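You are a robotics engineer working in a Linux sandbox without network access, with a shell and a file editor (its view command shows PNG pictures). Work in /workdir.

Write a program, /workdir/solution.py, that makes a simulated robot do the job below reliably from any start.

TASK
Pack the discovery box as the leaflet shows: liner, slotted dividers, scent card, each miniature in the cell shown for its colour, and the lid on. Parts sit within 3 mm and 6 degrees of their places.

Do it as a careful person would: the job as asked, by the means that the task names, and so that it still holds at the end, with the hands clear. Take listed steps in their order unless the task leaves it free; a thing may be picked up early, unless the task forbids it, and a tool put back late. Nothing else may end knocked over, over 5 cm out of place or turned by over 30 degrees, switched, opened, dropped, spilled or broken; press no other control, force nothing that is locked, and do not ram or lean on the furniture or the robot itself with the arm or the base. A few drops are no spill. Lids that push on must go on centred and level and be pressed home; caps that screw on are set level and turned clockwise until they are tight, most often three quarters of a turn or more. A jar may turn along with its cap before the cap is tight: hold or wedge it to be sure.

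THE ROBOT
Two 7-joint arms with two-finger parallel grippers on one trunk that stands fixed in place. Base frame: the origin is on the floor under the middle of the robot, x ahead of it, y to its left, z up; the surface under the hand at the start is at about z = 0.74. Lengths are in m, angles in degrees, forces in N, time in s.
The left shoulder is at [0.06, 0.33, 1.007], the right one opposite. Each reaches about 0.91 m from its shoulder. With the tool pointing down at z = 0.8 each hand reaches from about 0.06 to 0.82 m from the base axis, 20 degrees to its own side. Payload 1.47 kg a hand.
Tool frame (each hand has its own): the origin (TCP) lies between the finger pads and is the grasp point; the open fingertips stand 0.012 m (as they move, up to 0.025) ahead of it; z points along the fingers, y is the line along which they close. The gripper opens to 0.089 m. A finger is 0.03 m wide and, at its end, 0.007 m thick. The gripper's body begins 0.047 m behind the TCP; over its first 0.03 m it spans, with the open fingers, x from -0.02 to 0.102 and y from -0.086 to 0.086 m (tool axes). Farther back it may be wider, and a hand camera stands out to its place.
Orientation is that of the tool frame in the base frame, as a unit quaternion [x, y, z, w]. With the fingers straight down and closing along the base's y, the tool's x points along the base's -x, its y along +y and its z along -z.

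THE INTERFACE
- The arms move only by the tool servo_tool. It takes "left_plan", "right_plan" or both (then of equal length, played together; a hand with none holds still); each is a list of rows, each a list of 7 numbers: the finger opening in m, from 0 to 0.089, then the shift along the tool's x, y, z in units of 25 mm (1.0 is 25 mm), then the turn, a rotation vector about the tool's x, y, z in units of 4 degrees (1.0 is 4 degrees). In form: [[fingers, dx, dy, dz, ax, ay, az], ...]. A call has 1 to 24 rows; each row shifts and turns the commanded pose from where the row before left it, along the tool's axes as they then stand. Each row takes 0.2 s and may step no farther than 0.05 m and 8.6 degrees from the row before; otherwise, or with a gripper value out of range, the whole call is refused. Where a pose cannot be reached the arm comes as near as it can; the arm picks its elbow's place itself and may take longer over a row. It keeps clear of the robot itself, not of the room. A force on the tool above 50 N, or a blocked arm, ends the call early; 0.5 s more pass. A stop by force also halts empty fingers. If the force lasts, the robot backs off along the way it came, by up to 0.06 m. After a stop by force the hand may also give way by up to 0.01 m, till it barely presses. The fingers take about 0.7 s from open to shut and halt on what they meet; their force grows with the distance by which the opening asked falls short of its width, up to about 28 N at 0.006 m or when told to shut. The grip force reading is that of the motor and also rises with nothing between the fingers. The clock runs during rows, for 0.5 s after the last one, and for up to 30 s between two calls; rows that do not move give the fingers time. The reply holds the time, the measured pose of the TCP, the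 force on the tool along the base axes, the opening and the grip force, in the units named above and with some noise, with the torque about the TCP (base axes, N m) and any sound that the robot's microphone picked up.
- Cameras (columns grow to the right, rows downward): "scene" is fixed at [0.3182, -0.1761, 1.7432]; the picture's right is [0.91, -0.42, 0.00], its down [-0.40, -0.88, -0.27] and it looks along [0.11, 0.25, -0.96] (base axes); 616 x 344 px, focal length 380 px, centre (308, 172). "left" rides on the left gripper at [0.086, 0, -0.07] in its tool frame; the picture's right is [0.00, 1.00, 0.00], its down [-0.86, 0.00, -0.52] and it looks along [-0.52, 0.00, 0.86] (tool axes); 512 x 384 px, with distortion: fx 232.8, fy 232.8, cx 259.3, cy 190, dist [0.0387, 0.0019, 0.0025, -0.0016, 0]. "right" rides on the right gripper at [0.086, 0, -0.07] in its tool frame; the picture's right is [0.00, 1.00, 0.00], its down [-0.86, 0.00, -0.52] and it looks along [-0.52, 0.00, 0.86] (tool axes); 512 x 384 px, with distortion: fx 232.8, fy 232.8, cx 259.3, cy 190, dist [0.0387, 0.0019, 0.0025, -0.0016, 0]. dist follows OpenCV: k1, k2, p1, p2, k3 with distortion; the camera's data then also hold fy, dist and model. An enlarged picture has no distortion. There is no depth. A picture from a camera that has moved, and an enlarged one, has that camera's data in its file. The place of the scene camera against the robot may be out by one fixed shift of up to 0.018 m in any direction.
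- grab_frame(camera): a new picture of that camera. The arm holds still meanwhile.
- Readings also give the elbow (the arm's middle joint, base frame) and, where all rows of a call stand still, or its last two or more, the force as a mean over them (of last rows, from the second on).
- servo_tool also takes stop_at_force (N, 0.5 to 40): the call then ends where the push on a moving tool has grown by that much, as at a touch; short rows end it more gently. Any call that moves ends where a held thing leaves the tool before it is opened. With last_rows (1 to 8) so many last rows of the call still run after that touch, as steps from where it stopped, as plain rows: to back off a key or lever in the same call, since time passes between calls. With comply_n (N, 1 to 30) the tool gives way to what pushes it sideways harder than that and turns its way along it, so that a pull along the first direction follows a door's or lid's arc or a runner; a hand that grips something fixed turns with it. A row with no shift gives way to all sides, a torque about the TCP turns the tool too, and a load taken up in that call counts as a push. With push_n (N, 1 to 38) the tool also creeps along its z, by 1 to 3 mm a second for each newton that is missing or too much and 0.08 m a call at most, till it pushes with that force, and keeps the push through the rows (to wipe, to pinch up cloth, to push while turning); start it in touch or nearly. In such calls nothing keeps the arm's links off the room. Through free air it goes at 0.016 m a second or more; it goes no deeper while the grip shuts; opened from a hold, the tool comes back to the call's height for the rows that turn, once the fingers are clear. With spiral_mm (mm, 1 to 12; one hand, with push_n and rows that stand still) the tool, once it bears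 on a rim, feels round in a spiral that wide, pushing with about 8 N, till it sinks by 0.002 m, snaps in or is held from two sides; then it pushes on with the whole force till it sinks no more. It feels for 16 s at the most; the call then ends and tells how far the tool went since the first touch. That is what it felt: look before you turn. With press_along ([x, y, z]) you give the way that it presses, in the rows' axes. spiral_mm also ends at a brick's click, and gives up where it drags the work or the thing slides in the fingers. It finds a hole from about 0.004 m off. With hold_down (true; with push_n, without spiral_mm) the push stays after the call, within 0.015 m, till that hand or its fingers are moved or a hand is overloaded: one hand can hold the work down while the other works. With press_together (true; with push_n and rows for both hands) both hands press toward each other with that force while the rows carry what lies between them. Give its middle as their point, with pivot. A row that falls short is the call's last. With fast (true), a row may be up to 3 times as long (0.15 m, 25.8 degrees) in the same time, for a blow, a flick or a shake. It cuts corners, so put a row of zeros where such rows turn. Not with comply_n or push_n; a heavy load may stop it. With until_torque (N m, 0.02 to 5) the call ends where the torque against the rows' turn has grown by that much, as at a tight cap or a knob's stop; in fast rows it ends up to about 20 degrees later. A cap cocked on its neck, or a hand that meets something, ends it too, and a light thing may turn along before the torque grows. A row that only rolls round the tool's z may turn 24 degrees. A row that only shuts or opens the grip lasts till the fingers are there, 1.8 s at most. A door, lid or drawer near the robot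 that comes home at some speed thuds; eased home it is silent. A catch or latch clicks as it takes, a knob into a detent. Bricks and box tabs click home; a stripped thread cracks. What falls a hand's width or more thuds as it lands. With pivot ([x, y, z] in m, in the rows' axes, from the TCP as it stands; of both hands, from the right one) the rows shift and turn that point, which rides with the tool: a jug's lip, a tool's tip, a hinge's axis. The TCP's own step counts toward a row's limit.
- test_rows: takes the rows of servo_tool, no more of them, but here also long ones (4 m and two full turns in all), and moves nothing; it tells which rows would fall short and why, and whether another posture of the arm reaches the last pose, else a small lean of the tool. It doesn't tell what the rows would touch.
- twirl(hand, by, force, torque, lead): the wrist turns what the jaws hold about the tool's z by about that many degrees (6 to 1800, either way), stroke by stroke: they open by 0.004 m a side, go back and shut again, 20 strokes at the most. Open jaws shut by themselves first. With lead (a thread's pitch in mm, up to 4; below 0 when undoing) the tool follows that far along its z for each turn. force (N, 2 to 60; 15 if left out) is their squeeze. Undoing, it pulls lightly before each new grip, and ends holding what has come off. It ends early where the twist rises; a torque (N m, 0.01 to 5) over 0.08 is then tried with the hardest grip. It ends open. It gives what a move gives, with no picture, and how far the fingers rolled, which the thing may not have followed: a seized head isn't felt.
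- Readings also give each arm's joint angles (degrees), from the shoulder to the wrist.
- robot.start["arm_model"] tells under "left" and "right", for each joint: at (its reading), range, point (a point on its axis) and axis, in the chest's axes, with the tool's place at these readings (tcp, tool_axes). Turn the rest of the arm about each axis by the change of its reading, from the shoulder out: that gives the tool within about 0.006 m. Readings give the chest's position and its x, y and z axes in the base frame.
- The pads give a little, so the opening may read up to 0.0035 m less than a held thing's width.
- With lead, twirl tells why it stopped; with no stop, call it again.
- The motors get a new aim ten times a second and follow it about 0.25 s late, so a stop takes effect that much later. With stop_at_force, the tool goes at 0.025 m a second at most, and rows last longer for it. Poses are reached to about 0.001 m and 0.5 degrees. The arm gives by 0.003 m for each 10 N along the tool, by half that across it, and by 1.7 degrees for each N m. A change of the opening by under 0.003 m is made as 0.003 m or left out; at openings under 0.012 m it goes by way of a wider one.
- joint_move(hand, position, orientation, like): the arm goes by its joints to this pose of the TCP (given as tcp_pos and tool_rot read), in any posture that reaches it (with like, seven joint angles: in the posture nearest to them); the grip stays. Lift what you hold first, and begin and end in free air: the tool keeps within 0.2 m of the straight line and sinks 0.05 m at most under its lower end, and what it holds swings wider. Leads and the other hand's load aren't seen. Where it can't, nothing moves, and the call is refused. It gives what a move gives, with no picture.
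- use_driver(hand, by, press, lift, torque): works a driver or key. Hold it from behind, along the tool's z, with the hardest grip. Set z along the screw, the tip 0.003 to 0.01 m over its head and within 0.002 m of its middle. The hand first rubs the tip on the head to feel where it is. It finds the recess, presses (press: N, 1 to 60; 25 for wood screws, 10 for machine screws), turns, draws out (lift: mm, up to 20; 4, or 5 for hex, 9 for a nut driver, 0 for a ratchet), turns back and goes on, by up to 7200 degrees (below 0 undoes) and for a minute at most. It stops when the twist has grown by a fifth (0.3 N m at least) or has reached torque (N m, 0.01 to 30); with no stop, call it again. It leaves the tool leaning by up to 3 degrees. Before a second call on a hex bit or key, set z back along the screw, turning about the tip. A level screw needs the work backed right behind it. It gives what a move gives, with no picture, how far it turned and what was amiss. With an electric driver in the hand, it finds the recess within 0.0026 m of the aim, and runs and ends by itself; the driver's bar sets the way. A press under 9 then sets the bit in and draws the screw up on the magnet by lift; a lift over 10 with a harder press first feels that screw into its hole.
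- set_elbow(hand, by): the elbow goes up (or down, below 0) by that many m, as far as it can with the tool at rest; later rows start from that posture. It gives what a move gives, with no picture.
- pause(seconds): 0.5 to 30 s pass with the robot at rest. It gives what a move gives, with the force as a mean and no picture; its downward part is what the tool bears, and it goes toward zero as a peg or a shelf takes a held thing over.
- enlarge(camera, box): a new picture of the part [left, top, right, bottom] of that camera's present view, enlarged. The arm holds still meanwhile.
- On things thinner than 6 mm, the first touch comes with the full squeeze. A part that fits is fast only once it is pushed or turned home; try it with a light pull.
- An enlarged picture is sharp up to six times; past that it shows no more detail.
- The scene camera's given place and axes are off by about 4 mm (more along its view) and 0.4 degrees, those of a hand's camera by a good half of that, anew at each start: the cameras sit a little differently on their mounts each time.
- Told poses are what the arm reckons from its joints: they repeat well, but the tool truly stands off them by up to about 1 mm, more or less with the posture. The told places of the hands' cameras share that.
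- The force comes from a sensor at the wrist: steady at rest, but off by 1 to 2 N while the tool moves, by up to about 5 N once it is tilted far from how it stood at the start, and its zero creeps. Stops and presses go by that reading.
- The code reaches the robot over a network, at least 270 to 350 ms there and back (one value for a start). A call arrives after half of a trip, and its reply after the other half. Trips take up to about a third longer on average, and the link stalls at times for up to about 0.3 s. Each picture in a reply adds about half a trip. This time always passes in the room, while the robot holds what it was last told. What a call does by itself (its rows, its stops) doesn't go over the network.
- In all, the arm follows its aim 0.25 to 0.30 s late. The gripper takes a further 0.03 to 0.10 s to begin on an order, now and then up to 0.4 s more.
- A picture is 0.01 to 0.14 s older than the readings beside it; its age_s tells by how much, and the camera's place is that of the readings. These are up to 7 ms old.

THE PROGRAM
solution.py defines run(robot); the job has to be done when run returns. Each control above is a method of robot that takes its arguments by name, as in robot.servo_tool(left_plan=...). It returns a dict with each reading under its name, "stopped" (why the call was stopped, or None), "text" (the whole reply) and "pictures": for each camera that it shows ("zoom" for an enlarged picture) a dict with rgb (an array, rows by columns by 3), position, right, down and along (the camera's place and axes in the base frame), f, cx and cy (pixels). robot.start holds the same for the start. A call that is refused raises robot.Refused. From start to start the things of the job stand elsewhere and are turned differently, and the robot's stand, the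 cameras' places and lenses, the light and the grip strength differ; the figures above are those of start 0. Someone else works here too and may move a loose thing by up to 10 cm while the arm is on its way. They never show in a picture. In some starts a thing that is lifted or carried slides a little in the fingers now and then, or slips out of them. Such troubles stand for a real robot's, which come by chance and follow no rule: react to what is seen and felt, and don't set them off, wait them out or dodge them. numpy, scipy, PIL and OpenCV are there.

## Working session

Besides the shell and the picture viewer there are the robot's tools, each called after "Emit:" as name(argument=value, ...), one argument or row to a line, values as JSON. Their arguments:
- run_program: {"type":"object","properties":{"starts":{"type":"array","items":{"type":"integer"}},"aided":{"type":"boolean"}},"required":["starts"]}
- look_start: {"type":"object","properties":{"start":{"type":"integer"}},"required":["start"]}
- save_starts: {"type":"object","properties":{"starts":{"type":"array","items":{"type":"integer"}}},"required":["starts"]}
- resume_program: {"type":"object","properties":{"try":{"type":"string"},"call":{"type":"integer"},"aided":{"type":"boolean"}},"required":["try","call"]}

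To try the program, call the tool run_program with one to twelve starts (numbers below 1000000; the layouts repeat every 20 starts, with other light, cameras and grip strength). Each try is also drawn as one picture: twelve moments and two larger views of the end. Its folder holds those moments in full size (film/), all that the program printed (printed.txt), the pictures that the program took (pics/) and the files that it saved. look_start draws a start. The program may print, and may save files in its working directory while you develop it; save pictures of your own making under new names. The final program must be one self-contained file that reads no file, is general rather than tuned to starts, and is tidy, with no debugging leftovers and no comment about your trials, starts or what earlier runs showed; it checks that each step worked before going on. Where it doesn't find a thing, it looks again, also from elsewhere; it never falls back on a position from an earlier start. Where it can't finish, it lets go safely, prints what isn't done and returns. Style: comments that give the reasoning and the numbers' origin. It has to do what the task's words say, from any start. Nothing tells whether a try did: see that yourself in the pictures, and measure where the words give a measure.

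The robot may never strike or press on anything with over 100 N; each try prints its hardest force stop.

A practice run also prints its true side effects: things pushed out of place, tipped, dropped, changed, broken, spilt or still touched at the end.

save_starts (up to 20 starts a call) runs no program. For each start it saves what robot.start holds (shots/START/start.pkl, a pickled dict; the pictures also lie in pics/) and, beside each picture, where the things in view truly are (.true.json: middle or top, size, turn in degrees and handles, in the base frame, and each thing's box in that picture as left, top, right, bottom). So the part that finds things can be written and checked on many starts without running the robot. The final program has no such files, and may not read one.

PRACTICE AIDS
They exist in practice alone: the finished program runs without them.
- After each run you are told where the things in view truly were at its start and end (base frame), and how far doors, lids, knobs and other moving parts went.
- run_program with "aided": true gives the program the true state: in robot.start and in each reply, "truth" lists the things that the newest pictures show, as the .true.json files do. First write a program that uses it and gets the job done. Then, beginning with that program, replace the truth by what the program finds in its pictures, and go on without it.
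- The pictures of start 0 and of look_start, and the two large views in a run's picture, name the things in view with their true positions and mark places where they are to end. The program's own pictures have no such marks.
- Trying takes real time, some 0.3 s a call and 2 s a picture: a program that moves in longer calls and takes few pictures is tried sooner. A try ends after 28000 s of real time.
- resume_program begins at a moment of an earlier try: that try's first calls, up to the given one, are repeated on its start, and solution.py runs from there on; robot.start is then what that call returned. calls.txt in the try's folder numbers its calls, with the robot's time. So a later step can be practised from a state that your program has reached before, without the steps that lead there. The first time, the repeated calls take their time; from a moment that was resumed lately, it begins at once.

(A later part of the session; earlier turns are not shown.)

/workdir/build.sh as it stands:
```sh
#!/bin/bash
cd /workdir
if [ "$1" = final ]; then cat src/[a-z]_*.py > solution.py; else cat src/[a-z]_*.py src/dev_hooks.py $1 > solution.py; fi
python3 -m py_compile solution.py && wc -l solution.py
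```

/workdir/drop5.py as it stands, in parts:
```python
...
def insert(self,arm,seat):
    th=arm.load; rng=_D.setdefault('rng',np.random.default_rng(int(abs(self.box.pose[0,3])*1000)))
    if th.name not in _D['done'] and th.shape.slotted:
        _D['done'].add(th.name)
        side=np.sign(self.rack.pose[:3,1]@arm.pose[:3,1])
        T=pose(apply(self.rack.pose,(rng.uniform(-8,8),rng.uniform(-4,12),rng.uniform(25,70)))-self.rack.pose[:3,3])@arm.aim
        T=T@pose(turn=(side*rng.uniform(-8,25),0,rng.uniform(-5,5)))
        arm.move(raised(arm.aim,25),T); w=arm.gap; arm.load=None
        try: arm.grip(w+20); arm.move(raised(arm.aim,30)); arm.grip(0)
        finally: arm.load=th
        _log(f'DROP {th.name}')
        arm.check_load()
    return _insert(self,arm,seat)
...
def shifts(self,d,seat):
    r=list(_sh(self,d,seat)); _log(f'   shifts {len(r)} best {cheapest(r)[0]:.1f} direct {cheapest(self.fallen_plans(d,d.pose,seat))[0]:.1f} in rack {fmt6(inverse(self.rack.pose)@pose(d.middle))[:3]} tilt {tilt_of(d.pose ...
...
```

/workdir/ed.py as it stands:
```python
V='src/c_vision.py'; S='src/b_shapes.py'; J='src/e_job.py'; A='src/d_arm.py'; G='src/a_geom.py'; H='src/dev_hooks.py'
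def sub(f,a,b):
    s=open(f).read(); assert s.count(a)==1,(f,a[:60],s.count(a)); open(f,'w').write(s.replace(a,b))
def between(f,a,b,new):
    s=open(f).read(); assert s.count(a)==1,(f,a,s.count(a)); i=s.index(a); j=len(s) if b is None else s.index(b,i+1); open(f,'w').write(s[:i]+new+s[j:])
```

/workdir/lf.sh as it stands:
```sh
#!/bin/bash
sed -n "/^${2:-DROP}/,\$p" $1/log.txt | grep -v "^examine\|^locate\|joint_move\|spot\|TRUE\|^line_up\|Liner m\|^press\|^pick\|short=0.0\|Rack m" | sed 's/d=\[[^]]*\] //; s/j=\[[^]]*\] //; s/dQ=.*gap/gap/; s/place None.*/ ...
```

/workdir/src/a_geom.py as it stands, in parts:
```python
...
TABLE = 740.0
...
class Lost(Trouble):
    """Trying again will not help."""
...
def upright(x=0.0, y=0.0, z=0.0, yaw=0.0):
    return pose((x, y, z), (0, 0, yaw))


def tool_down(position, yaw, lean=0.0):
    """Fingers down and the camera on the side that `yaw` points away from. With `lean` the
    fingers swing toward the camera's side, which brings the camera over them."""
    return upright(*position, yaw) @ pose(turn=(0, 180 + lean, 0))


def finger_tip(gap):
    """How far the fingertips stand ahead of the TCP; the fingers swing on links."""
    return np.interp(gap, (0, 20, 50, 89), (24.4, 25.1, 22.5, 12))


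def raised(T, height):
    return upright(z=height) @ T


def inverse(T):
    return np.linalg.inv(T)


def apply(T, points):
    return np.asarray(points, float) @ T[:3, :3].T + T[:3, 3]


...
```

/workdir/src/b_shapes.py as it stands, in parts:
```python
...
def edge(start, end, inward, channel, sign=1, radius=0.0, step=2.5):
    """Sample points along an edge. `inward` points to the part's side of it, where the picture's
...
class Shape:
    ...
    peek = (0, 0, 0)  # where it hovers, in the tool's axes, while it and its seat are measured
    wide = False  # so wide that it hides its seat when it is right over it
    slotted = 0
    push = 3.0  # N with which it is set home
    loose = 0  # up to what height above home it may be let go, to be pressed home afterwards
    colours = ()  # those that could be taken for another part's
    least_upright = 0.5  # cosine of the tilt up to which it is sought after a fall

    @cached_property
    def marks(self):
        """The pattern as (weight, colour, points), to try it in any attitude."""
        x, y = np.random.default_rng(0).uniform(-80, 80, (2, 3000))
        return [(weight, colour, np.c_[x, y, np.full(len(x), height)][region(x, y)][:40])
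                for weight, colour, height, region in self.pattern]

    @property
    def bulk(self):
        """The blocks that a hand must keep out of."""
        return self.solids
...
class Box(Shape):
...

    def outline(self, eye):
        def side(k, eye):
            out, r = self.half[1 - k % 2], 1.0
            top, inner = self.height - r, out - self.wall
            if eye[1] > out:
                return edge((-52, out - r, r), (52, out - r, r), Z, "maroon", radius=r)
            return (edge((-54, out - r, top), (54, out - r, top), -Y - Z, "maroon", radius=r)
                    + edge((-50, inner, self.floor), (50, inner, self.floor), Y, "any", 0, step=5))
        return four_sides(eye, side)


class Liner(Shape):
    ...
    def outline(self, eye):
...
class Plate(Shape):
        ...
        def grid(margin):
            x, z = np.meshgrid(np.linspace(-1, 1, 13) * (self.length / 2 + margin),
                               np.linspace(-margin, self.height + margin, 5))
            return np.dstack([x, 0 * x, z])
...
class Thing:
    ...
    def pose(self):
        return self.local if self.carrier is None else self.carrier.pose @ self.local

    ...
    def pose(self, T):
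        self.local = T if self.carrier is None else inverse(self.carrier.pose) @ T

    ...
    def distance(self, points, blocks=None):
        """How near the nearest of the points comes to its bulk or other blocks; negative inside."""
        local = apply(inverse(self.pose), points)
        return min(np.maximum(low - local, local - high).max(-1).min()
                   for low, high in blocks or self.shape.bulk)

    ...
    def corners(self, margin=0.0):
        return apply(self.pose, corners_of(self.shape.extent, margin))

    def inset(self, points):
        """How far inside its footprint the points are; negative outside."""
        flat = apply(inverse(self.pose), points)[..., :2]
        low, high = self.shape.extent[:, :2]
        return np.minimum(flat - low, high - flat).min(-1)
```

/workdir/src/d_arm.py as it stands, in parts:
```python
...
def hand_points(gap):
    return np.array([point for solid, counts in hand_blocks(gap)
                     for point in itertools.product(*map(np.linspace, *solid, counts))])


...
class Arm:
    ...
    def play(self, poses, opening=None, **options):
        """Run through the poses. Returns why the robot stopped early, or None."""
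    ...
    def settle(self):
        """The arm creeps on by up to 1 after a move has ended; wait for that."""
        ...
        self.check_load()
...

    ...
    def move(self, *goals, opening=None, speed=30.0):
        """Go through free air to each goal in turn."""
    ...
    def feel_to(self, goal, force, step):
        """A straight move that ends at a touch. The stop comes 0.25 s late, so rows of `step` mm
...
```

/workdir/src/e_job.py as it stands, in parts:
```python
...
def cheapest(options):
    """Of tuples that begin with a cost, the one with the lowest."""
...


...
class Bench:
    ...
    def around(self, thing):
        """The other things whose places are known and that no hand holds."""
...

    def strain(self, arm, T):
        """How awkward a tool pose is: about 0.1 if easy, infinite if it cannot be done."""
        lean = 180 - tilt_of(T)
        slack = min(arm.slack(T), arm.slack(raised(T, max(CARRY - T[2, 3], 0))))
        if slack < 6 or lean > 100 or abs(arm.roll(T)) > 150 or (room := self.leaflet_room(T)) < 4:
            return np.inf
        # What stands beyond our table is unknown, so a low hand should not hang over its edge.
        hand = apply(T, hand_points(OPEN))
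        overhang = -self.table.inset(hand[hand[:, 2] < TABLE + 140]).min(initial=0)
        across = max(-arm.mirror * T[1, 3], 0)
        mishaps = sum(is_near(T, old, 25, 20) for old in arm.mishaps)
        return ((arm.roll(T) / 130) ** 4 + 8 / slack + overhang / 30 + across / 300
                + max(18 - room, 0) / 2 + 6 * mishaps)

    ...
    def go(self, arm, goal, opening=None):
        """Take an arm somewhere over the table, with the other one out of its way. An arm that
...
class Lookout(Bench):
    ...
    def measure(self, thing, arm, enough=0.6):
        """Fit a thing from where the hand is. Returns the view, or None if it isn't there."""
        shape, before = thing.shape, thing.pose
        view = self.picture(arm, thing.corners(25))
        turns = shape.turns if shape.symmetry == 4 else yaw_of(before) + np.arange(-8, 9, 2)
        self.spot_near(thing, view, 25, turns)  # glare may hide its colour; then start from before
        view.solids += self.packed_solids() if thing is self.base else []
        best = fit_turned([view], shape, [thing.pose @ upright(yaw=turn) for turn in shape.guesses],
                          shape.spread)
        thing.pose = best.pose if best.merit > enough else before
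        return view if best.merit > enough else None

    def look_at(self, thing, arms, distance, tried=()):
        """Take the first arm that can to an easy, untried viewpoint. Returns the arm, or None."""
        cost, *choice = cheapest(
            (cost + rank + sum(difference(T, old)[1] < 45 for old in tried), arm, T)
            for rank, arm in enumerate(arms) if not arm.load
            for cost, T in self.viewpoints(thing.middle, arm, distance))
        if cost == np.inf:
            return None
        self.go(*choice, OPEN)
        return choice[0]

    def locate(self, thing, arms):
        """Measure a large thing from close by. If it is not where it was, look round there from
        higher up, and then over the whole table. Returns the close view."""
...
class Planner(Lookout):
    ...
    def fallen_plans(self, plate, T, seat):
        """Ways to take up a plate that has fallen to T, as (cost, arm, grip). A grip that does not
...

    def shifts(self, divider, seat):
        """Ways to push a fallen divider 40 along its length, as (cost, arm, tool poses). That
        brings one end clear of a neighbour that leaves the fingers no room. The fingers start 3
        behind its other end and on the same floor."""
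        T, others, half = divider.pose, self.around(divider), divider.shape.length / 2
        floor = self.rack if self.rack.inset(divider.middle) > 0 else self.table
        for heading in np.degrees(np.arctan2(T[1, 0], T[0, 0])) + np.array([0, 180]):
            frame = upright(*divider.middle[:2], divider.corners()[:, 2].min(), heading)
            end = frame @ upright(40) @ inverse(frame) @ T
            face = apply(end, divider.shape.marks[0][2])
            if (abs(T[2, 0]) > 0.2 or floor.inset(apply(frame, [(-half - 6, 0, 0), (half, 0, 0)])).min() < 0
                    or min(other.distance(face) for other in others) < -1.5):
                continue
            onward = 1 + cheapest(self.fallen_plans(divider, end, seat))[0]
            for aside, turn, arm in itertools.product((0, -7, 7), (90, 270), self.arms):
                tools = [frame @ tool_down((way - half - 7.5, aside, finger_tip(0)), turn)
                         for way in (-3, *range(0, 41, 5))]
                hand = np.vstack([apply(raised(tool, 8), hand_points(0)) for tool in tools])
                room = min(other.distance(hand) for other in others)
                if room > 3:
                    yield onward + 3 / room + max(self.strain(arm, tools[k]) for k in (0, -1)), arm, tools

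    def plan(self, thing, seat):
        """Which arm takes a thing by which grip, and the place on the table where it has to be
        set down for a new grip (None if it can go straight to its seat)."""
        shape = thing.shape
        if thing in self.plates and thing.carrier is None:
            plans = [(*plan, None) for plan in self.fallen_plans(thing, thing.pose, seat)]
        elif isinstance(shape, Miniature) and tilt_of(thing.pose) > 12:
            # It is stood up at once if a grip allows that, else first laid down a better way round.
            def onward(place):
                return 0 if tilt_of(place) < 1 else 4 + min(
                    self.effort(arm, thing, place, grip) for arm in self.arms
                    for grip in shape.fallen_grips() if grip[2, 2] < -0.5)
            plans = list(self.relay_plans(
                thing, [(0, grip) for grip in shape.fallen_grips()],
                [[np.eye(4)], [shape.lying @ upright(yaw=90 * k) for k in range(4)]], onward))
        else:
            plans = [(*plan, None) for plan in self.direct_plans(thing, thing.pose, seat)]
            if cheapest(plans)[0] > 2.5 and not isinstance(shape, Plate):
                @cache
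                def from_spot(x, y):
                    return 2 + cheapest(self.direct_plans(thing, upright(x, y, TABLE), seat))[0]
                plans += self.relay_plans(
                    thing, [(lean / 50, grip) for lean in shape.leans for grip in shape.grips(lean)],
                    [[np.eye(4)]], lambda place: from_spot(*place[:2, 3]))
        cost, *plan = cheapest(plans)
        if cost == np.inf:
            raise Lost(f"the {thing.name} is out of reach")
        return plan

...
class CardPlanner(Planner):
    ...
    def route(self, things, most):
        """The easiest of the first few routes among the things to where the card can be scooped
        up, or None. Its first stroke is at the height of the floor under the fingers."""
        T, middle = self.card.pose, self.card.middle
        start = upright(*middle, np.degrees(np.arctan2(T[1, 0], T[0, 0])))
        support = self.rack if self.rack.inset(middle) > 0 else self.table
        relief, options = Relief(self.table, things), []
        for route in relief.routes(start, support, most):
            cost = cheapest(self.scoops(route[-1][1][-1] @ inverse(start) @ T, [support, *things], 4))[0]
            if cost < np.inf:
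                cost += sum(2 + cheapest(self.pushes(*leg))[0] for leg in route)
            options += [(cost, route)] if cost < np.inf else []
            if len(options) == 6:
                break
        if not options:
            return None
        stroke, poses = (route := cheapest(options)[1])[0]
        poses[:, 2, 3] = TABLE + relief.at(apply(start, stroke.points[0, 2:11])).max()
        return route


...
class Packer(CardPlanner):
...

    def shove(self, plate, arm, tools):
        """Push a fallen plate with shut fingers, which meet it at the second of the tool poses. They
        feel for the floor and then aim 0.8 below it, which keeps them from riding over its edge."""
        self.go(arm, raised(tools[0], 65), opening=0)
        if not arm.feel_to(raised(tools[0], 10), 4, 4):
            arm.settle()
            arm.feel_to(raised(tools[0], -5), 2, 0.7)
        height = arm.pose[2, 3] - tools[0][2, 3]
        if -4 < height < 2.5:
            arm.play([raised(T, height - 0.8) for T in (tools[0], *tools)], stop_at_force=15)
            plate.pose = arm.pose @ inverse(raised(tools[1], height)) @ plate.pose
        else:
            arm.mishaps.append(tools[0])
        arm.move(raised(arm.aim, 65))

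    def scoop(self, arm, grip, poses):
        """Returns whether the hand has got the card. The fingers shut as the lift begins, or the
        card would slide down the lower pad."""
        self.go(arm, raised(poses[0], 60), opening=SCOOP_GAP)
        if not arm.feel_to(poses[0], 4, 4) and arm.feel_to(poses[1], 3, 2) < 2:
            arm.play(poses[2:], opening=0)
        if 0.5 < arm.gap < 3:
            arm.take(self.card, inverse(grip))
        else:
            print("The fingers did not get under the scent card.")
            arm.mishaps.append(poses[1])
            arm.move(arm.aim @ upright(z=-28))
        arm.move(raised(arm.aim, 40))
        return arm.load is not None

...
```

View /workdir/v/a.png

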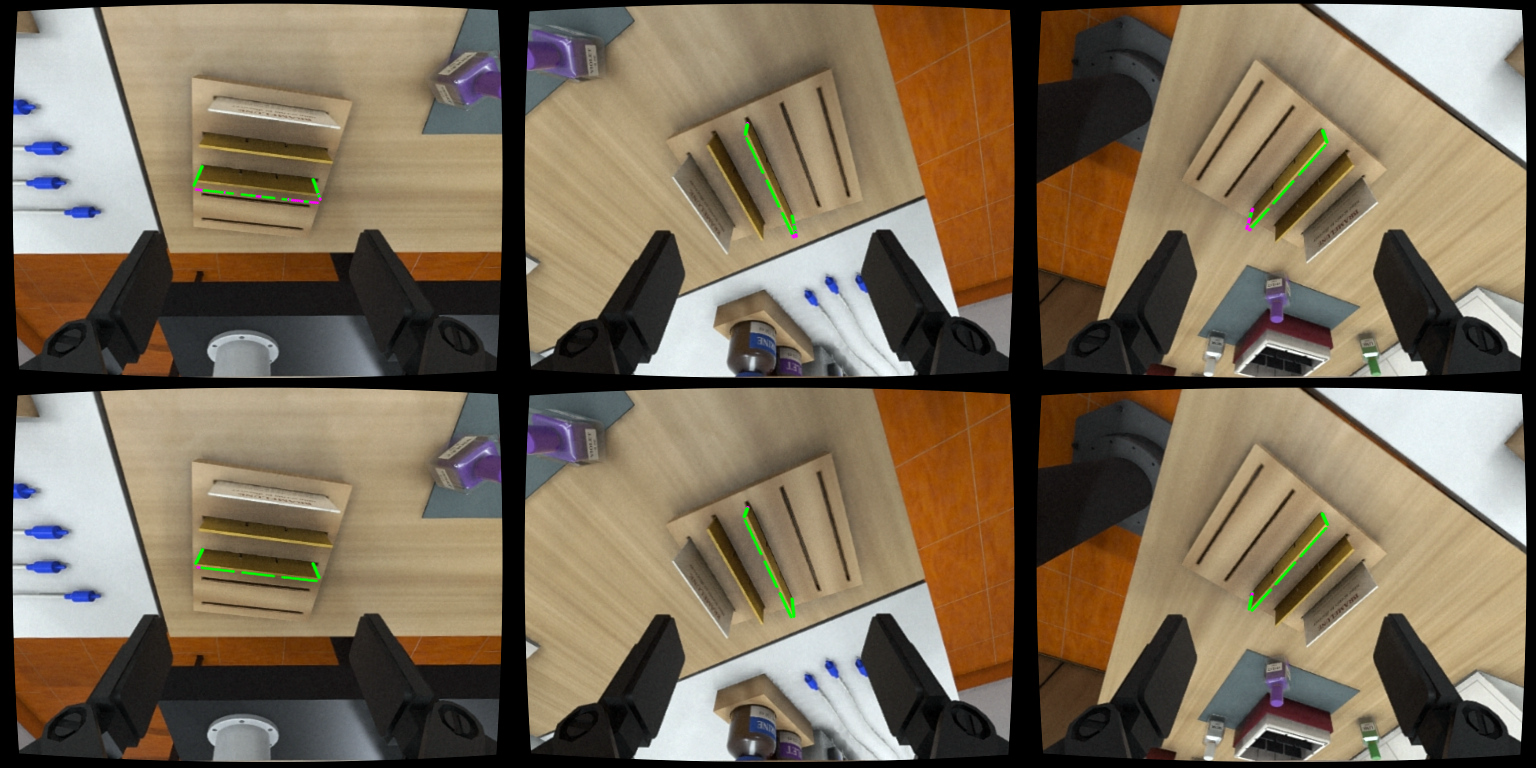

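```bash
cd /workdir && python3 - <<'E'
from ed import *
sub(J,'''    def strain(self, arm, T):
''','''    def floor_under(self, thing):
        """The rack or the table, and how high its top is."""
        floor = self.rack if self.rack.inset(thing.middle) > 0 else self.table
        return floor, TABLE + floor.shape.extent[1, 2]

    def strain(self, arm, T):
''')
sub(J,'''        support = self.rack if self.rack.inset(middle) > 0 else self.table
''','''        support, _ = self.floor_under(self.card)
''')
sub(J,'''                    thing.pose = best.pose
                    return
        raise Lost(f"the {thing.name} was not found")

    def refit_rack''','''                    thing.pose = best.pose
                    if shape.slotted:
                        self.lay_flat(thing)
                    return
        raise Lost(f"the {thing.name} was not found")

    def lay_flat(self, divider):
        """Where a divider lies flat, its shadow or a slot of the rack draws one long edge of the
        fit down by up to 4, which rolls it by up to 7 degrees. Undo that."""
        T, middle = divider.pose, pose(divider.shape.extent.mean(0))
        if abs(T[2, 2]) < 0.15 * abs(T[2, 1]):
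            lift = max(self.floor_under(divider)[1] + 1 - divider.middle[2], 0)
            roll = np.degrees(np.arctan(T[2, 2] / T[2, 1]))
            divider.pose = raised(T, lift) @ middle @ pose(turn=roll * X) @ inverse(middle)

    def refit_rack''')
between(J,'    def shifts(self, divider, seat):','    def plan(self','''    def shifts(self, divider, seat):
        """Ways to push a fallen divider along its length, as (cost, arm, tool poses). That brings
        one end clear of a neighbour that leaves the fingers no room. They start 3 behind its other
        end, on the same floor, and its middle stays 10 or more from that floor's edge."""
        T, half, (floor, level) = divider.pose, divider.shape.length / 2, self.floor_under(divider)
        others = [other for other in self.around(divider) if other is not floor]
        if abs(T[2, 0]) > 0.1 or abs(divider.corners()[:, 2].min() - level) > 5:
            return
        for turn, length in itertools.product((0, 180), (20, 30, 45)):
            frame = upright(*divider.middle[:2], level, np.degrees(np.arctan2(T[1, 0], T[0, 0])) + turn)
            end = frame @ upright(length) @ inverse(frame) @ T
            if (floor.inset(apply(frame, [(-half - 6, 0, 0), (length + 10, 0, 0)])).min() < 0
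                    or any(other.distance(apply(end, divider.shape.face)) < -1.5 for other in others)):
                continue
            onward = 1 + cheapest(self.fallen_plans(divider, end, seat))[0]
            for aside, yaw, arm in itertools.product((0, -7, 7), (90, 270), self.arms):
                tools = [frame @ tool_down((way - half - 7.5, aside, finger_tip(0)), yaw)
                         for way in (-3, *range(0, length + 1, 5))]
                hand = np.vstack([apply(tool, hand_points(0)) for tool in tools])
                room = min(other.distance(hand) for other in others)
                if room > 3:
                    yield onward + 3 / room + max(self.strain(arm, tools[k]) for k in (0, -1)), arm, tools

''')
between(S,'''    @cached_property
    def marks(self):
        """Its colour all over its face''','    def outline(self, eye):\n        low, high','''    def grid(self, margin):
        """Points all over its face and so far beyond its edges."""
        x, z = np.meshgrid(np.linspace(-1, 1, 13) * (self.length / 2 + margin),
                           np.linspace(-margin, self.height + margin, 5))
        return np.dstack([x, 0 * x, z])

    @cached_property
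    def marks(self):
        """Its colour on its face, and another one 4 beyond its edges."""
        rim = np.vstack([self.grid(4)[[0, -1]].reshape(-1, 3), self.grid(4)[:, [0, -1]].reshape(-1, 3)])
        return [(1, *self.colours, self.grid(-2.5).reshape(-1, 3)), (-0.7, *self.colours, rim)]

''')
sub(J,'divider.shape.face))','divider.shape.grid(0)))')
between(J,'    def shove(self, plate, arm, tools):','    def scoop(','''    def shove(self, plate, arm, tools):
        """Push a fallen plate with shut fingers, which meet it at the second of the tool poses. They
        feel for the floor and then aim 1.8 below the plate's upper face: that keeps them from riding
        over the card, and with a divider they stay off the rack, which they would drag along."""
        self.go(arm, raised(tools[0], 65), opening=0)
        if not arm.feel_to(raised(tools[0], 10), 4, 4):
            arm.settle()
            arm.feel_to(raised(tools[0], -5), 2, 0.7)
        height = arm.pose[2, 3] - tools[0][2, 3]
        if -4 < height < plate.shape.width + 1.5:
            aim = height + plate.shape.width - 1.8
            arm.play([raised(T, aim) for T in (tools[0], *tools)], stop_at_force=15)
            plate.pose = arm.pose @ inverse(raised(tools[1], height)) @ plate.pose
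        else:
            arm.mishaps.append(tools[0])
        arm.move(raised(arm.aim, 65))

''')
E
sed -i 's/rng.uniform(-8,25)/rng.uniform(-3,20)/' drop5.py; grep -n "side=" drop5.py; ./build.sh drop5.py
```

```text
10:        side=np.sign(self.rack.pose[:3,1]@arm.pose[:3,1])
2672 solution.py
```

```bash
cd /workdir && sed -i 's/rng.uniform(-4,12)/rng.uniform(2,16)/' drop5.py && ./build.sh drop5.py
```

```text
2672 solution.py
```

Emit:
run_program(
  starts=[1005,910,1002,1008],
  aided=true,
)

```text
start 1005: the program ran to its end; ended at 1052 s after 322 calls; force stops 0; side effects: none; picture: runs/052_start1005/film.png
truly, at the start (base frame, m): discovery box middle [0.58, 0.019, 0.757], turned 0.0 degrees; grooved liner middle [0.629, 0.227, 0.761], turned 48.0 degrees; black divider middle [0.364, 0.312, 0.77], turned -99.0 degrees; yellow divider middle [0.424, 0.302, 0.77], turned -99.0 degrees; black divider middle [0.394, 0.307, 0.77], turned -99.0 degrees; yellow divider middle [0.453, 0.298, 0.77], turned -99.0 degrees; scent card middle [0.483, 0.293, 0.773], turned -99.0 degrees; red miniature middle [0.643, -0.112, 0.768], turned 61.0 degrees; orange miniature middle [0.575, -0.302, 0.768], turned 151.0 degrees; yellow miniature middle [0.374, 0.0, 0.768], turned 83.0 degrees; green miniature middle [0.708, 0.087, 0.768], turned -135.0 degrees; teal miniature middle [0.509, -0.202, 0.768], turned 170.0 degrees; blue miniature middle [0.567, -0.359, 0.768], turned 44.0 degrees; purple miniature middle [0.503, 0.146, 0.77], turned -46.0 degrees; pink miniature middle [0.388, -0.062, 0.768], turned 5.0 degrees; white miniature middle [0.484, -0.03, 0.77], turned 8.0 degrees
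truly, at the end (base frame, m): discovery box middle [0.58, 0.019, 0.757], turned 0.0 degrees; grooved liner middle [0.579, 0.019, 0.766], turned 0.0 degrees; black divider middle [0.579, 0.033, 0.764], turned -180.0 degrees; yellow divider middle [0.407, 0.264, 0.77], turned -101.0 degrees; black divider middle [0.58, -0.001, 0.764], turned -180.0 degrees; yellow divider middle [0.424, 0.263, 0.77], turned -101.0 degrees; scent card middle [0.452, 0.258, 0.773], turned -102.0 degrees; red miniature middle [0.643, -0.112, 0.768], turned 61.0 degrees; orange miniature middle [0.575, -0.302, 0.768], turned 151.0 degrees; yellow miniature middle [0.374, 0.0, 0.768], turned 83.0 degrees; green miniature middle [0.708, 0.087, 0.768], turned -135.0 degrees; teal miniature middle [0.509, -0.202, 0.768], turned 170.0 degrees; blue miniature middle [0.567, -0.359, 0.768], turned 44.0 degrees; purple miniature middle [0.503, 0.146, 0.77], turned -46.0 degrees; pink miniature middle [0.388, -0.062, 0.768], turned 5.0 degrees; white miniature middle [0.484, -0.03, 0.77], turned 8.0 degrees
Trouble: the first black divider slipped out of the fingers.
Trouble: the second black divider slipped out of the fingers.
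Trouble: the first yellow divider slipped out of the fingers.
Trouble: the fingers met something above the first yellow divider.
Trouble: the fingers met something above the first yellow divider.
Trouble: the fingers met something above the first yellow divider.
Trouble: the fingers met something above the first yellow divider.
Trouble: the fingers met something above the first yellow divider.
Trouble: the fingers met something above the first yellow divider.
Trouble: the fingers met something above the first yellow divider.
Not done: the first yellow divider could not be packed. Not packed: first yellow divider, second yellow divider, scent card, red miniature, orange miniature, yellow miniature, green miniature, teal miniature, blue miniature, purple miniature, pink miniature, white miniature, lid.

start 910: the program ran to its end; ended at 1278 s after 407 calls; force stops 0; side effects: none; picture: runs/052_start910/film.png
truly, at the start (base frame, m): discovery box middle [0.512, -0.085, 0.757], turned 175.0 degrees; grooved liner middle [0.647, 0.151, 0.76], turned -83.0 degrees; black divider middle [0.408, 0.115, 0.77], turned -76.0 degrees; yellow divider middle [0.467, 0.129, 0.77], turned -76.0 degrees; black divider middle [0.437, 0.122, 0.77], turned -76.0 degrees; yellow divider middle [0.496, 0.136, 0.77], turned -76.0 degrees; scent card middle [0.525, 0.143, 0.773], turned -76.0 degrees; red miniature middle [0.671, -0.259, 0.768], turned -121.0 degrees; orange miniature middle [0.826, -0.417, 0.768], turned -124.0 degrees; yellow miniature middle [0.659, -0.035, 0.77], turned -72.0 degrees; green miniature middle [0.417, -0.219, 0.768], turned 129.0 degrees; teal miniature middle [0.495, -0.219, 0.768], turned 113.0 degrees; blue miniature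 middle [0.77, -0.14, 0.768], turned -170.0 degrees; purple miniature middle [0.643, -0.489, 0.768], turned 138.0 degrees; pink miniature middle [0.709, -0.151, 0.769], turned -108.0 degrees; white miniature middle [0.774, -0.333, 0.768], turned 170.0 degrees
truly, at the end (base frame, m): discovery box middle [0.512, -0.086, 0.757], turned 175.0 degrees; grooved liner middle [0.513, -0.087, 0.766], turned -5.0 degrees; black divider middle [0.514, -0.074, 0.764], turned -5.0 degrees; yellow divider middle [0.529, -0.092, 0.764], turned -95.0 degrees; black divider middle [0.512, -0.107, 0.764], turned -5.0 degrees; yellow divider middle [0.491, 0.093, 0.763], turned -88.0 degrees; scent card middle [0.559, 0.104, 0.741], turned -91.0 degrees; red miniature middle [0.671, -0.259, 0.768], turned -121.0 degrees; orange miniature middle [0.826, -0.417, 0.768], turned -124.0 degrees; yellow miniature middle [0.659, -0.035, 0.77], turned -72.0 degrees; green miniature middle [0.417, -0.219, 0.768], turned 129.0 degrees; teal miniature middle [0.495, -0.219, 0.768], turned 113.0 degrees; blue miniature middle [0.77, -0.14, 0.768], turned -170.0 degrees; purple miniature middle [0.643, -0.489, 0.768], turned 138.0 degrees; pink miniature middle [0.709, -0.151, 0.769], turned -108.0 degrees; white miniature middle [0.774, -0.333, 0.768], turned 170.0 degrees
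Trouble: the first black divider slipped out of the fingers.
Trouble: the second black divider slipped out of the fingers.
Trouble: the first yellow divider slipped out of the fingers.
Trouble: the second yellow divider slipped out of the fingers.
Trouble: the fingers missed the second yellow divider.
Trouble: the fingers met something above the second yellow divider.
Trouble: the fingers met something above the second yellow divider.
Trouble: the second yellow divider slipped out of the fingers.
Trouble: the fingers missed the second yellow divider.
Trouble: the fingers missed the second yellow divider.
Trouble: the fingers missed the second yellow divider.
Not done: the second yellow divider could not be packed. Not packed: second yellow divider, scent card, red miniature, orange miniature, yellow miniature, green miniature, teal miniature, blue miniature, purple miniature, pink miniature, white miniature, lid.

start 1002: the program ran to its end; ended at 719 s after 207 calls; force stops 0; side effects: none; picture: runs/052_start1002/film.png
truly, at the start (base frame, m): discovery box middle [0.672, 0.069, 0.757], turned -47.0 degrees; grooved liner middle [0.681, 0.295, 0.76], turned 178.0 degrees; black divider middle [0.387, 0.3, 0.77], turned -94.0 degrees; yellow divider middle [0.447, 0.297, 0.77], turned -94.0 degrees; black divider middle [0.417, 0.299, 0.77], turned -94.0 degrees; yellow divider middle [0.477, 0.295, 0.77], turned -94.0 degrees; scent card middle [0.507, 0.293, 0.773], turned -94.0 degrees; red miniature middle [0.881, -0.165, 0.768], turned -71.0 degrees; orange miniature middle [0.403, -0.234, 0.768], turned -30.0 degrees; yellow miniature middle [0.462, -0.003, 0.768], turned -49.0 degrees; green miniature middle [0.678,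 -0.338, 0.768], turned 115.0 degrees; teal miniature middle [0.456, -0.142, 0.768], turned -1.0 degrees; blue miniature middle [0.576, -0.358, 0.768], turned 50.0 degrees; purple miniature middle [0.648, -0.136, 0.768], turned -104.0 degrees; pink miniature middle [0.403, -0.122, 0.768], turned -165.0 degrees; white miniature middle [0.563, -0.265, 0.768], turned -18.0 degrees
truly, at the end (base frame, m): discovery box middle [0.672, 0.069, 0.757], turned -47.0 degrees; grooved liner middle [0.673, 0.07, 0.766], turned 133.0 degrees; black divider middle [0.396, 0.256, 0.763], turned -82.0 degrees; yellow divider middle [0.446, 0.263, 0.77], turned -83.0 degrees; black divider middle [0.416, 0.258, 0.77], turned -83.0 degrees; yellow divider middle [0.475, 0.266, 0.77], turned -83.0 degrees; scent card middle [0.505, 0.27, 0.773], turned -83.0 degrees; red miniature middle [0.881, -0.165, 0.768], turned -71.0 degrees; orange miniature middle [0.403, -0.234, 0.768], turned -30.0 degrees; yellow miniature middle [0.462, -0.003, 0.768], turned -49.0 degrees; green miniature middle [0.678, -0.338, 0.768], turned 115.0 degrees; teal miniature middle [0.456, -0.142, 0.768], turned -1.0 degrees; blue miniature middle [0.576, -0.358, 0.768], turned 50.0 degrees; purple miniature middle [0.648, -0.136, 0.768], turned -104.0 degrees; pink miniature middle [0.403, -0.122, 0.768], turned -165.0 degrees; white miniature middle [0.563, -0.265, 0.768], turned -18.0 degrees
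Trouble: the first black divider slipped out of the fingers.
Trouble: the fingers met something above the first black divider.
Trouble: the fingers met something above the first black divider.
Trouble: the fingers missed the first black divider.
Trouble: the fingers missed the first black divider.
Trouble: the fingers missed the first black divider.
Trouble: the fingers missed the first black divider.
Trouble: the fingers missed the first black divider.
Not done: the first black divider could not be packed. Not packed: first black divider, second black divider, first yellow divider, second yellow divider, scent card, red miniature, orange miniature, yellow miniature, green miniature, teal miniature, blue miniature, purple miniature, pink miniature, white miniature, lid.

start 1008: the program ran to its end; ended at 1508 s after 463 calls; force stops 0; side effects: none; picture: runs/052_start1008/film.png
truly, at the start (base frame, m): discovery box middle [0.609, 0.033, 0.757], turned 144.0 degrees; grooved liner middle [0.59, 0.209, 0.76], turned 151.0 degrees; black divider middle [0.336, 0.203, 0.77], turned -93.0 degrees; yellow divider middle [0.396, 0.2, 0.77], turned -93.0 degrees; black divider middle [0.366, 0.202, 0.77], turned -93.0 degrees; yellow divider middle [0.426, 0.198, 0.77], turned -93.0 degrees; scent card middle [0.456, 0.197, 0.773], turned -93.0 degrees; red miniature middle [0.599, -0.225, 0.768], turned 83.0 degrees; orange miniature middle [0.613, -0.145, 0.77], turned 7.0 degrees; yellow miniature middle [0.382, -0.171, 0.768], turned 147.0 degrees; green miniature middle [0.342, -0.007, 0.768], turned 33.0 degrees; teal miniature middle [0.646, -0.333, 0.768], turned 27.0 degrees; blue miniature middle [0.522, -0.182, 0.768],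 turned 41.0 degrees; purple miniature middle [0.488, 0.036, 0.77], turned 26.0 degrees; pink miniature middle [0.467, -0.075, 0.77], turned 120.0 degrees; white miniature middle [0.568, -0.345, 0.768], turned -71.0 degrees
truly, at the end (base frame, m): discovery box middle [0.609, 0.032, 0.757], turned 144.0 degrees; grooved liner middle [0.61, 0.033, 0.766], turned -36.0 degrees; black divider middle [0.618, 0.043, 0.764], turned 144.0 degrees; yellow divider middle [0.622, 0.02, 0.764], turned 54.0 degrees; black divider middle [0.599, 0.017, 0.764], turned 144.0 degrees; yellow divider middle [0.595, 0.04, 0.764], turned -126.0 degrees; scent card middle [0.448, 0.191, 0.773], turned -89.0 degrees; red miniature middle [0.599, -0.225, 0.768], turned 83.0 degrees; orange miniature middle [0.613, -0.145, 0.77], turned 7.0 degrees; yellow miniature middle [0.382, -0.171, 0.768], turned 147.0 degrees; green miniature middle [0.342, -0.007, 0.768], turned 33.0 degrees; teal miniature middle [0.646, -0.333, 0.768], turned 27.0 degrees; blue miniature middle [0.522, -0.182, 0.768], turned 41.0 degrees; purple miniature middle [0.488, 0.036, 0.77], turned 26.0 degrees; pink miniature middle [0.467, -0.075, 0.77], turned 120.0 degrees; white miniature middle [0.568, -0.345, 0.768], turned -71.0 degrees
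Trouble: the fingers missed the liner.
Trouble: the first black divider slipped out of the fingers.
Trouble: the fingers missed the first black divider.
Trouble: the fingers missed the first black divider.
Trouble: the fingers missed the first black divider.
Trouble: the fingers missed the first black divider.
Trouble: the fingers met something above the first black divider.
Trouble: the second black divider slipped out of the fingers.
Trouble: the first yellow divider slipped out of the fingers.
Trouble: the second yellow divider slipped out of the fingers.
Not done: end of practice. Not packed: scent card, red miniature, orange miniature, yellow miniature, green miniature, teal miniature, blue miniature, purple miniature, pink miniature, white miniature, lid.
```

```bash
cd /workdir && for s in 1005 1002 1008 910; do echo == $s; ./lf.sh runs/052_start$s | grep -v "loose\|^   fit\|^pack\|real\|Not done" | sed 's/>> Trouble: the /!/; s/ first .* divider//; s/ second .* divider//; s/\[[-0-9. ]* yaw [-0-9.]* tilt \([0-9.]*\)\]/t\1/' | cut -c1-90 | tr '\n' '|' | sed 's/|   shifts/\n shifts/g; s/|DROP/\nDROP/g; s/   */ /g'; echo; done
```

```text
== 1005
DROP|!first black divider slipped out of the fingers.
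 shifts 48 best 5.1 direct 7.8 in rack [-2.4, -49.52, 22.58] tilt 90|shove left c97 t0.2| feel l 797>781 short=5.0 gap=0.0 c101
 shifts 16 best 5.6 direct 9.1 in rack [-22.32, -48.96, 21.32] tilt 90|shove left c112 t0.1| feel l 797>781 short=4.9 gap=0.0 c117
 shifts 4 best 6.7 direct 9.5 in rack [-24.27, -48.93, 21.5] tilt 90|shove left c128 t0.1| feel l 796>781 short=5.0 gap=0.0 c133
 shifts 0 best inf direct 8.0 in rack [-37.15, -48.87, 21.02] tilt 90| plan left span 36 tool t25.2 effort 5.0 |hand_over left c151 t25.2| feel r 799>789 short=4.9 gap=2.0 c172| plan left span 2 tool t0.7 effort 0.3 
DROP|!second black divider slipped out of the fingers.
 shifts 32 best 2.6 direct 1.3 in rack [2.44, -18.43, 39.24] tilt 0| plan left span 2 tool t0.3 effort 1.2 | feel l 799>789 short=6.3 gap=2.0 c208| plan left span 2 tool t0.9 effort 0.2 
DROP|!first yellow divider slipped out of the fingers.
 shifts 24 best 5.1 direct 11.5 in rack [-1.95, 13.5, 30.07] tilt 61|shove left c228 t0.3| feel l 796>781 short=4.9 gap=0.0 c232
 shifts 0 best inf direct 3.4 in rack [42.7, 10.06, 31.1] tilt 54| plan left span 36 tool t29.4 effort 0.4 | feel l 842>794 short=2.7 gap=45.6 c244|!fingers met something above the.
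 shifts 0 best inf direct 7.6 in rack [42.34, 10.69, 29.81] tilt 57| plan left span 36 tool t56.7 effort 4.6 | feel l 822>784 short=26.5 gap=44.8 c255|!fingers met something above the.
 shifts 0 best inf direct 8.4 in rack [41.94, 10.42, 29.89] tilt 57| plan left span 36 tool t32.6 effort 5.4 | feel l 835>792 short=6.1 gap=44.8 c267|!fingers met something above the.
 shifts 0 best inf direct 9.4 in rack [42.38, 11.24, 29.31] tilt 59| plan left span 36 tool t27.0 effort 6.4 | feel l 841>792 short=2.0 gap=44.8 c280|!fingers met something above the.
 shifts 0 best inf direct 11.3 in rack [42.27, 11.08, 30.24] tilt 57| plan left span 2 tool t57.3 effort 11.1 | feel l 816>787 short=37.6 gap=10.8 c291|!fingers met something above the.
 shifts 0 best inf direct 9.6 in rack [41.97, 4.21, 30.33] tilt 56| plan left span 2 tool t56.2 effort 9.5 | feel l 816>787 short=34.8 gap=11.6 c303|!fingers met something above the.
 shifts 0 best inf direct 10.0 in rack [41.64, -4.94, 30.14] tilt 56| plan left span 2 tool t56.1 effort 9.9 | feel l 816>787 short=35.8 gap=11.2 c319|!fingers met something above the.|
== 1002
DROP|!first black divider slipped out of the fingers.
 shifts 24 best 6.6 direct 15.3 in rack [-1.49, -46.2, 28.8] tilt 61|shove left c100 t0.2| feel l 797>781 short=5.0 gap=0.0 c104
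 shifts 0 best inf direct 3.9 in rack [43.2, -35.41, 24.99] tilt 80| plan left span 36 tool t26.7 effort 0.9 | feel l 841>788 short=5.7 gap=45.2 c118|!fingers met something above the.
 shifts 0 best inf direct 5.4 in rack [43.32, -37.55, 29.81] tilt 61| plan left span 36 tool t37.5 effort 2.4 | feel l 840>790 short=10.3 gap=44.8 c129|!fingers met something above the.
 shifts 0 best inf direct 5.2 in rack [42.76, -35.4, 29.42] tilt 70| plan left span 36 tool t19.6 effort 2.2 | feel l 794>790 short=3.7 gap=45.2 c141|!fingers missed the.
 shifts 0 best inf direct 5.7 in rack [43.37, -38.53, 30.02] tilt 61| plan right span 36 tool t26.5 effort 2.7 | feel r 793>784 short=10.1 gap=45.2 c157|!fingers missed the.
 shifts 0 best inf direct 4.8 in rack [43.85, -48.68, 23.0] tilt 90| plan left span 36 tool t0.1 effort 1.8 | feel l 789>785 short=0.9 gap=44.8 c175|!fingers missed the.
 shifts 0 best inf direct 4.8 in rack [44.27, -48.44, 23.13] tilt 90| plan left span 36 tool t0.0 effort 1.8 | feel l 789>785 short=0.6 gap=45.2 c189|!fingers missed the.
 shifts 0 best inf direct 4.8 in rack [44.26, -48.56, 23.0] tilt 90| plan left span 36 tool t0.1 effort 1.8 | feel l 789>785 short=0.6 gap=44.8 c203|!fingers missed the.|
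== 1008
DROP|!first black divider slipped out of the fingers.
 shifts 0 best inf direct 7.7 in rack [6.26, -40.12, 34.58] tilt 40| plan left span 2 tool t40.1 effort 7.6 |!fingers missed the.
 shifts 0 best inf direct 7.3 in rack [6.42, -40.75, 36.05] tilt 40| plan left span 2 tool t40.3 effort 7.2 |!fingers missed the.
 shifts 0 best inf direct 7.2 in rack [6.65, -40.94, 36.1] tilt 41| plan left span 2 tool t40.9 effort 7.0 |!fingers missed the.
 shifts 0 best inf direct 7.6 in rack [6.19, -41.17, 35.99] tilt 41| plan left span 2 tool t41.1 effort 7.4 |!fingers missed the.
 shifts 8 best 8.8 direct 7.0 in rack [5.86, -41.67, 35.85] tilt 42| plan left span 2 tool t42.2 effort 6.9 | feel l 823>792 short=10.1 gap=10.8 c175|!fingers met something above the.
 shifts 24 best 6.3 direct 13.0 in rack [5.43, -47.44, 29.94] tilt 61|shove left c183 t0.1| feel l 797>781 short=4.9 gap=0.0 c188
 shifts 0 best inf direct 4.2 in rack [41.72, -49.23, 22.33] tilt 90| plan left span 36 tool t24.9 effort 1.2 |hand_over left c205 t25.1| feel r 799>789 short=5.2 gap=2.1 c225| plan left span 2 tool t0.2 effort 0.5 
DROP|!second black divider slipped out of the fingers.
 shifts 48 best 5.2 direct 7.8 in rack [-4.49, -19.67, 23.23] tilt 90|shove left c248 t0.2| feel l 797>781 short=4.8 gap=0.0 c253
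 shifts 48 best 4.5 direct 8.6 in rack [4.81, -19.31, 22.94] tilt 90|shove left c263 t54.8| feel l 797>781 short=4.9 gap=0.0 c268
 shifts 8 best 4.6 direct 8.7 in rack [23.75, -19.12, 23.09] tilt 90|shove left c278 t55.0| feel l 796>781 short=4.8 gap=0.0 c283
 shifts 0 best inf direct 3.7 in rack [37.0, -19.44, 22.88] tilt 90| plan left span 36 tool t25.1 effort 0.7 |hand_over left c298 t24.9| feel r 845>829 short=4.6 gap=2.1 c316| feel r 798>788 short=5.7 gap=2.1 c327| plan left span 2 tool t2.1 effort 0.1 
DROP|!first yellow divider slipped out of the fingers.
 shifts 24 best 4.7 direct 4.8 in rack [10.23, -10.46, 22.95] tilt 90|shove left c348 t0.4| feel l 796>781 short=5.0 gap=0.0 c352
 shifts 0 best inf direct 3.7 in rack [39.12, -8.81, 22.27] tilt 90| plan left span 36 tool t25.3 effort 0.7 |hand_over left c367 t25.3| feel r 832>801 short=4.8 gap=0.0 c393| plan left span 2 tool t1.0 effort 0.1 
DROP|!second yellow divider slipped out of the fingers.
 shifts 12 best 4.5 direct 9.5 in rack [6.29, 41.79, 29.89] tilt 62|shove left c414 t0.2| feel l 796>781 short=4.8 gap=0.0 c419
 shifts 0 best inf direct 3.1 in rack [44.93, 41.99, 30.51] tilt 62| plan left span 36 tool t24.9 effort 0.1 |hand_over left c434 t25.0| feel r 831>801 short=4.5 gap=0.0 c460|
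== 910
DROP|!first black divider slipped out of the fingers.
 shifts 72 best 4.9 direct 7.9 in rack [-2.21, -64.81, 22.65] tilt 90|shove left c95 t0.1| feel l 797>781 short=4.6 gap=0.0 c100
 shifts 0 best inf direct 3.3 in rack [42.25, -63.62, 23.22] tilt 90| plan left span 36 tool t25.1 effort 0.3 |hand_over left c116 t24.9| feel r 799>789 short=4.5 gap=1.9 c136| plan left span 2 tool t0.1 effort 0.1 
DROP|!second black divider slipped out of the fingers.
 shifts 72 best 4.2 direct 5.4 in rack [4.3, -40.7, 22.22] tilt 90|shove left c159 t0.0| feel l 797>781 short=4.8 gap=0.0 c164
 shifts 0 best inf direct 3.1 in rack [49.87, -40.28, 21.71] tilt 90| plan left span 36 tool t0.3 effort 0.1 |hand_over left c179 t0.3| feel r 845>829 short=4.0 gap=1.9 c198| feel r 797>787 short=6.5 gap=1.9 c209| plan left span 2 tool t0.5 effort 0.1 
DROP|!first yellow divider slipped out of the fingers.
 shifts 48 best 4.5 direct 7.1 in rack [-1.68, 9.83, 23.23] tilt 90|shove left c232 t0.3| feel l 797>781 short=4.6 gap=0.0 c237
 shifts 0 best inf direct 3.6 in rack [40.25, 9.94, 22.35] tilt 90| plan left span 36 tool t23.9 effort 0.6 |hand_over left c253 t23.9| feel r 846>830 short=12.6 gap=1.9 c273| feel r 824>801 short=5.3 gap=0.0 c288| plan left span 2 tool t0.9 effort 0.1 
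DROP|!second yellow divider slipped out of the fingers.
 shifts 28 best 1.8 direct 4.9 in rack [3.91, 42.88, 39.14] tilt 1|shove left c309 t0.2| feel l 797>781 short=4.5 gap=0.0 c314
 shifts 0 best inf direct 3.1 in rack [48.21, 33.22, 29.3] tilt 63| plan left span 36 tool t25.7 effort 0.1 | feel l 793>784 short=9.4 gap=44.9 c326|!fingers missed the.
 shifts 0 best inf direct 3.6 in rack [43.06, 23.44, 23.0] tilt 90| plan left span 36 tool t25.1 effort 0.6 | feel l 838>786 short=2.7 gap=45.1 c339|!fingers met something above the.
 shifts 0 best inf direct 3.9 in rack [42.99, 23.58, 23.0] tilt 90| plan left span 36 tool t31.5 effort 0.9 | feel l 841>785 short=12.2 gap=44.4 c350|!fingers met something above the.
 shifts 0 best inf direct 4.0 in rack [43.23, 23.38, 23.22] tilt 90| plan left span 36 tool t0.2 effort 1.0 | feel l 789>785 short=1.8 gap=44.4 c361|!second yellow divider slipped out of the fingers.
 shifts 0 best inf direct 4.1 in rack [40.46, 18.73, 23.15] tilt 90| plan left span 36 tool t0.1 effort 1.1 |!fingers missed the.
 shifts 0 best inf direct 3.9 in rack [40.94, 14.99, 23.93] tilt 90| plan left span 36 tool t0.5 effort 0.9 |!fingers missed the.
 shifts 0 best inf direct 3.8 in rack [40.45, 13.18, 25.06] tilt 90| plan left span 36 tool t0.4 effort 0.8 |!fingers missed the.|
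```

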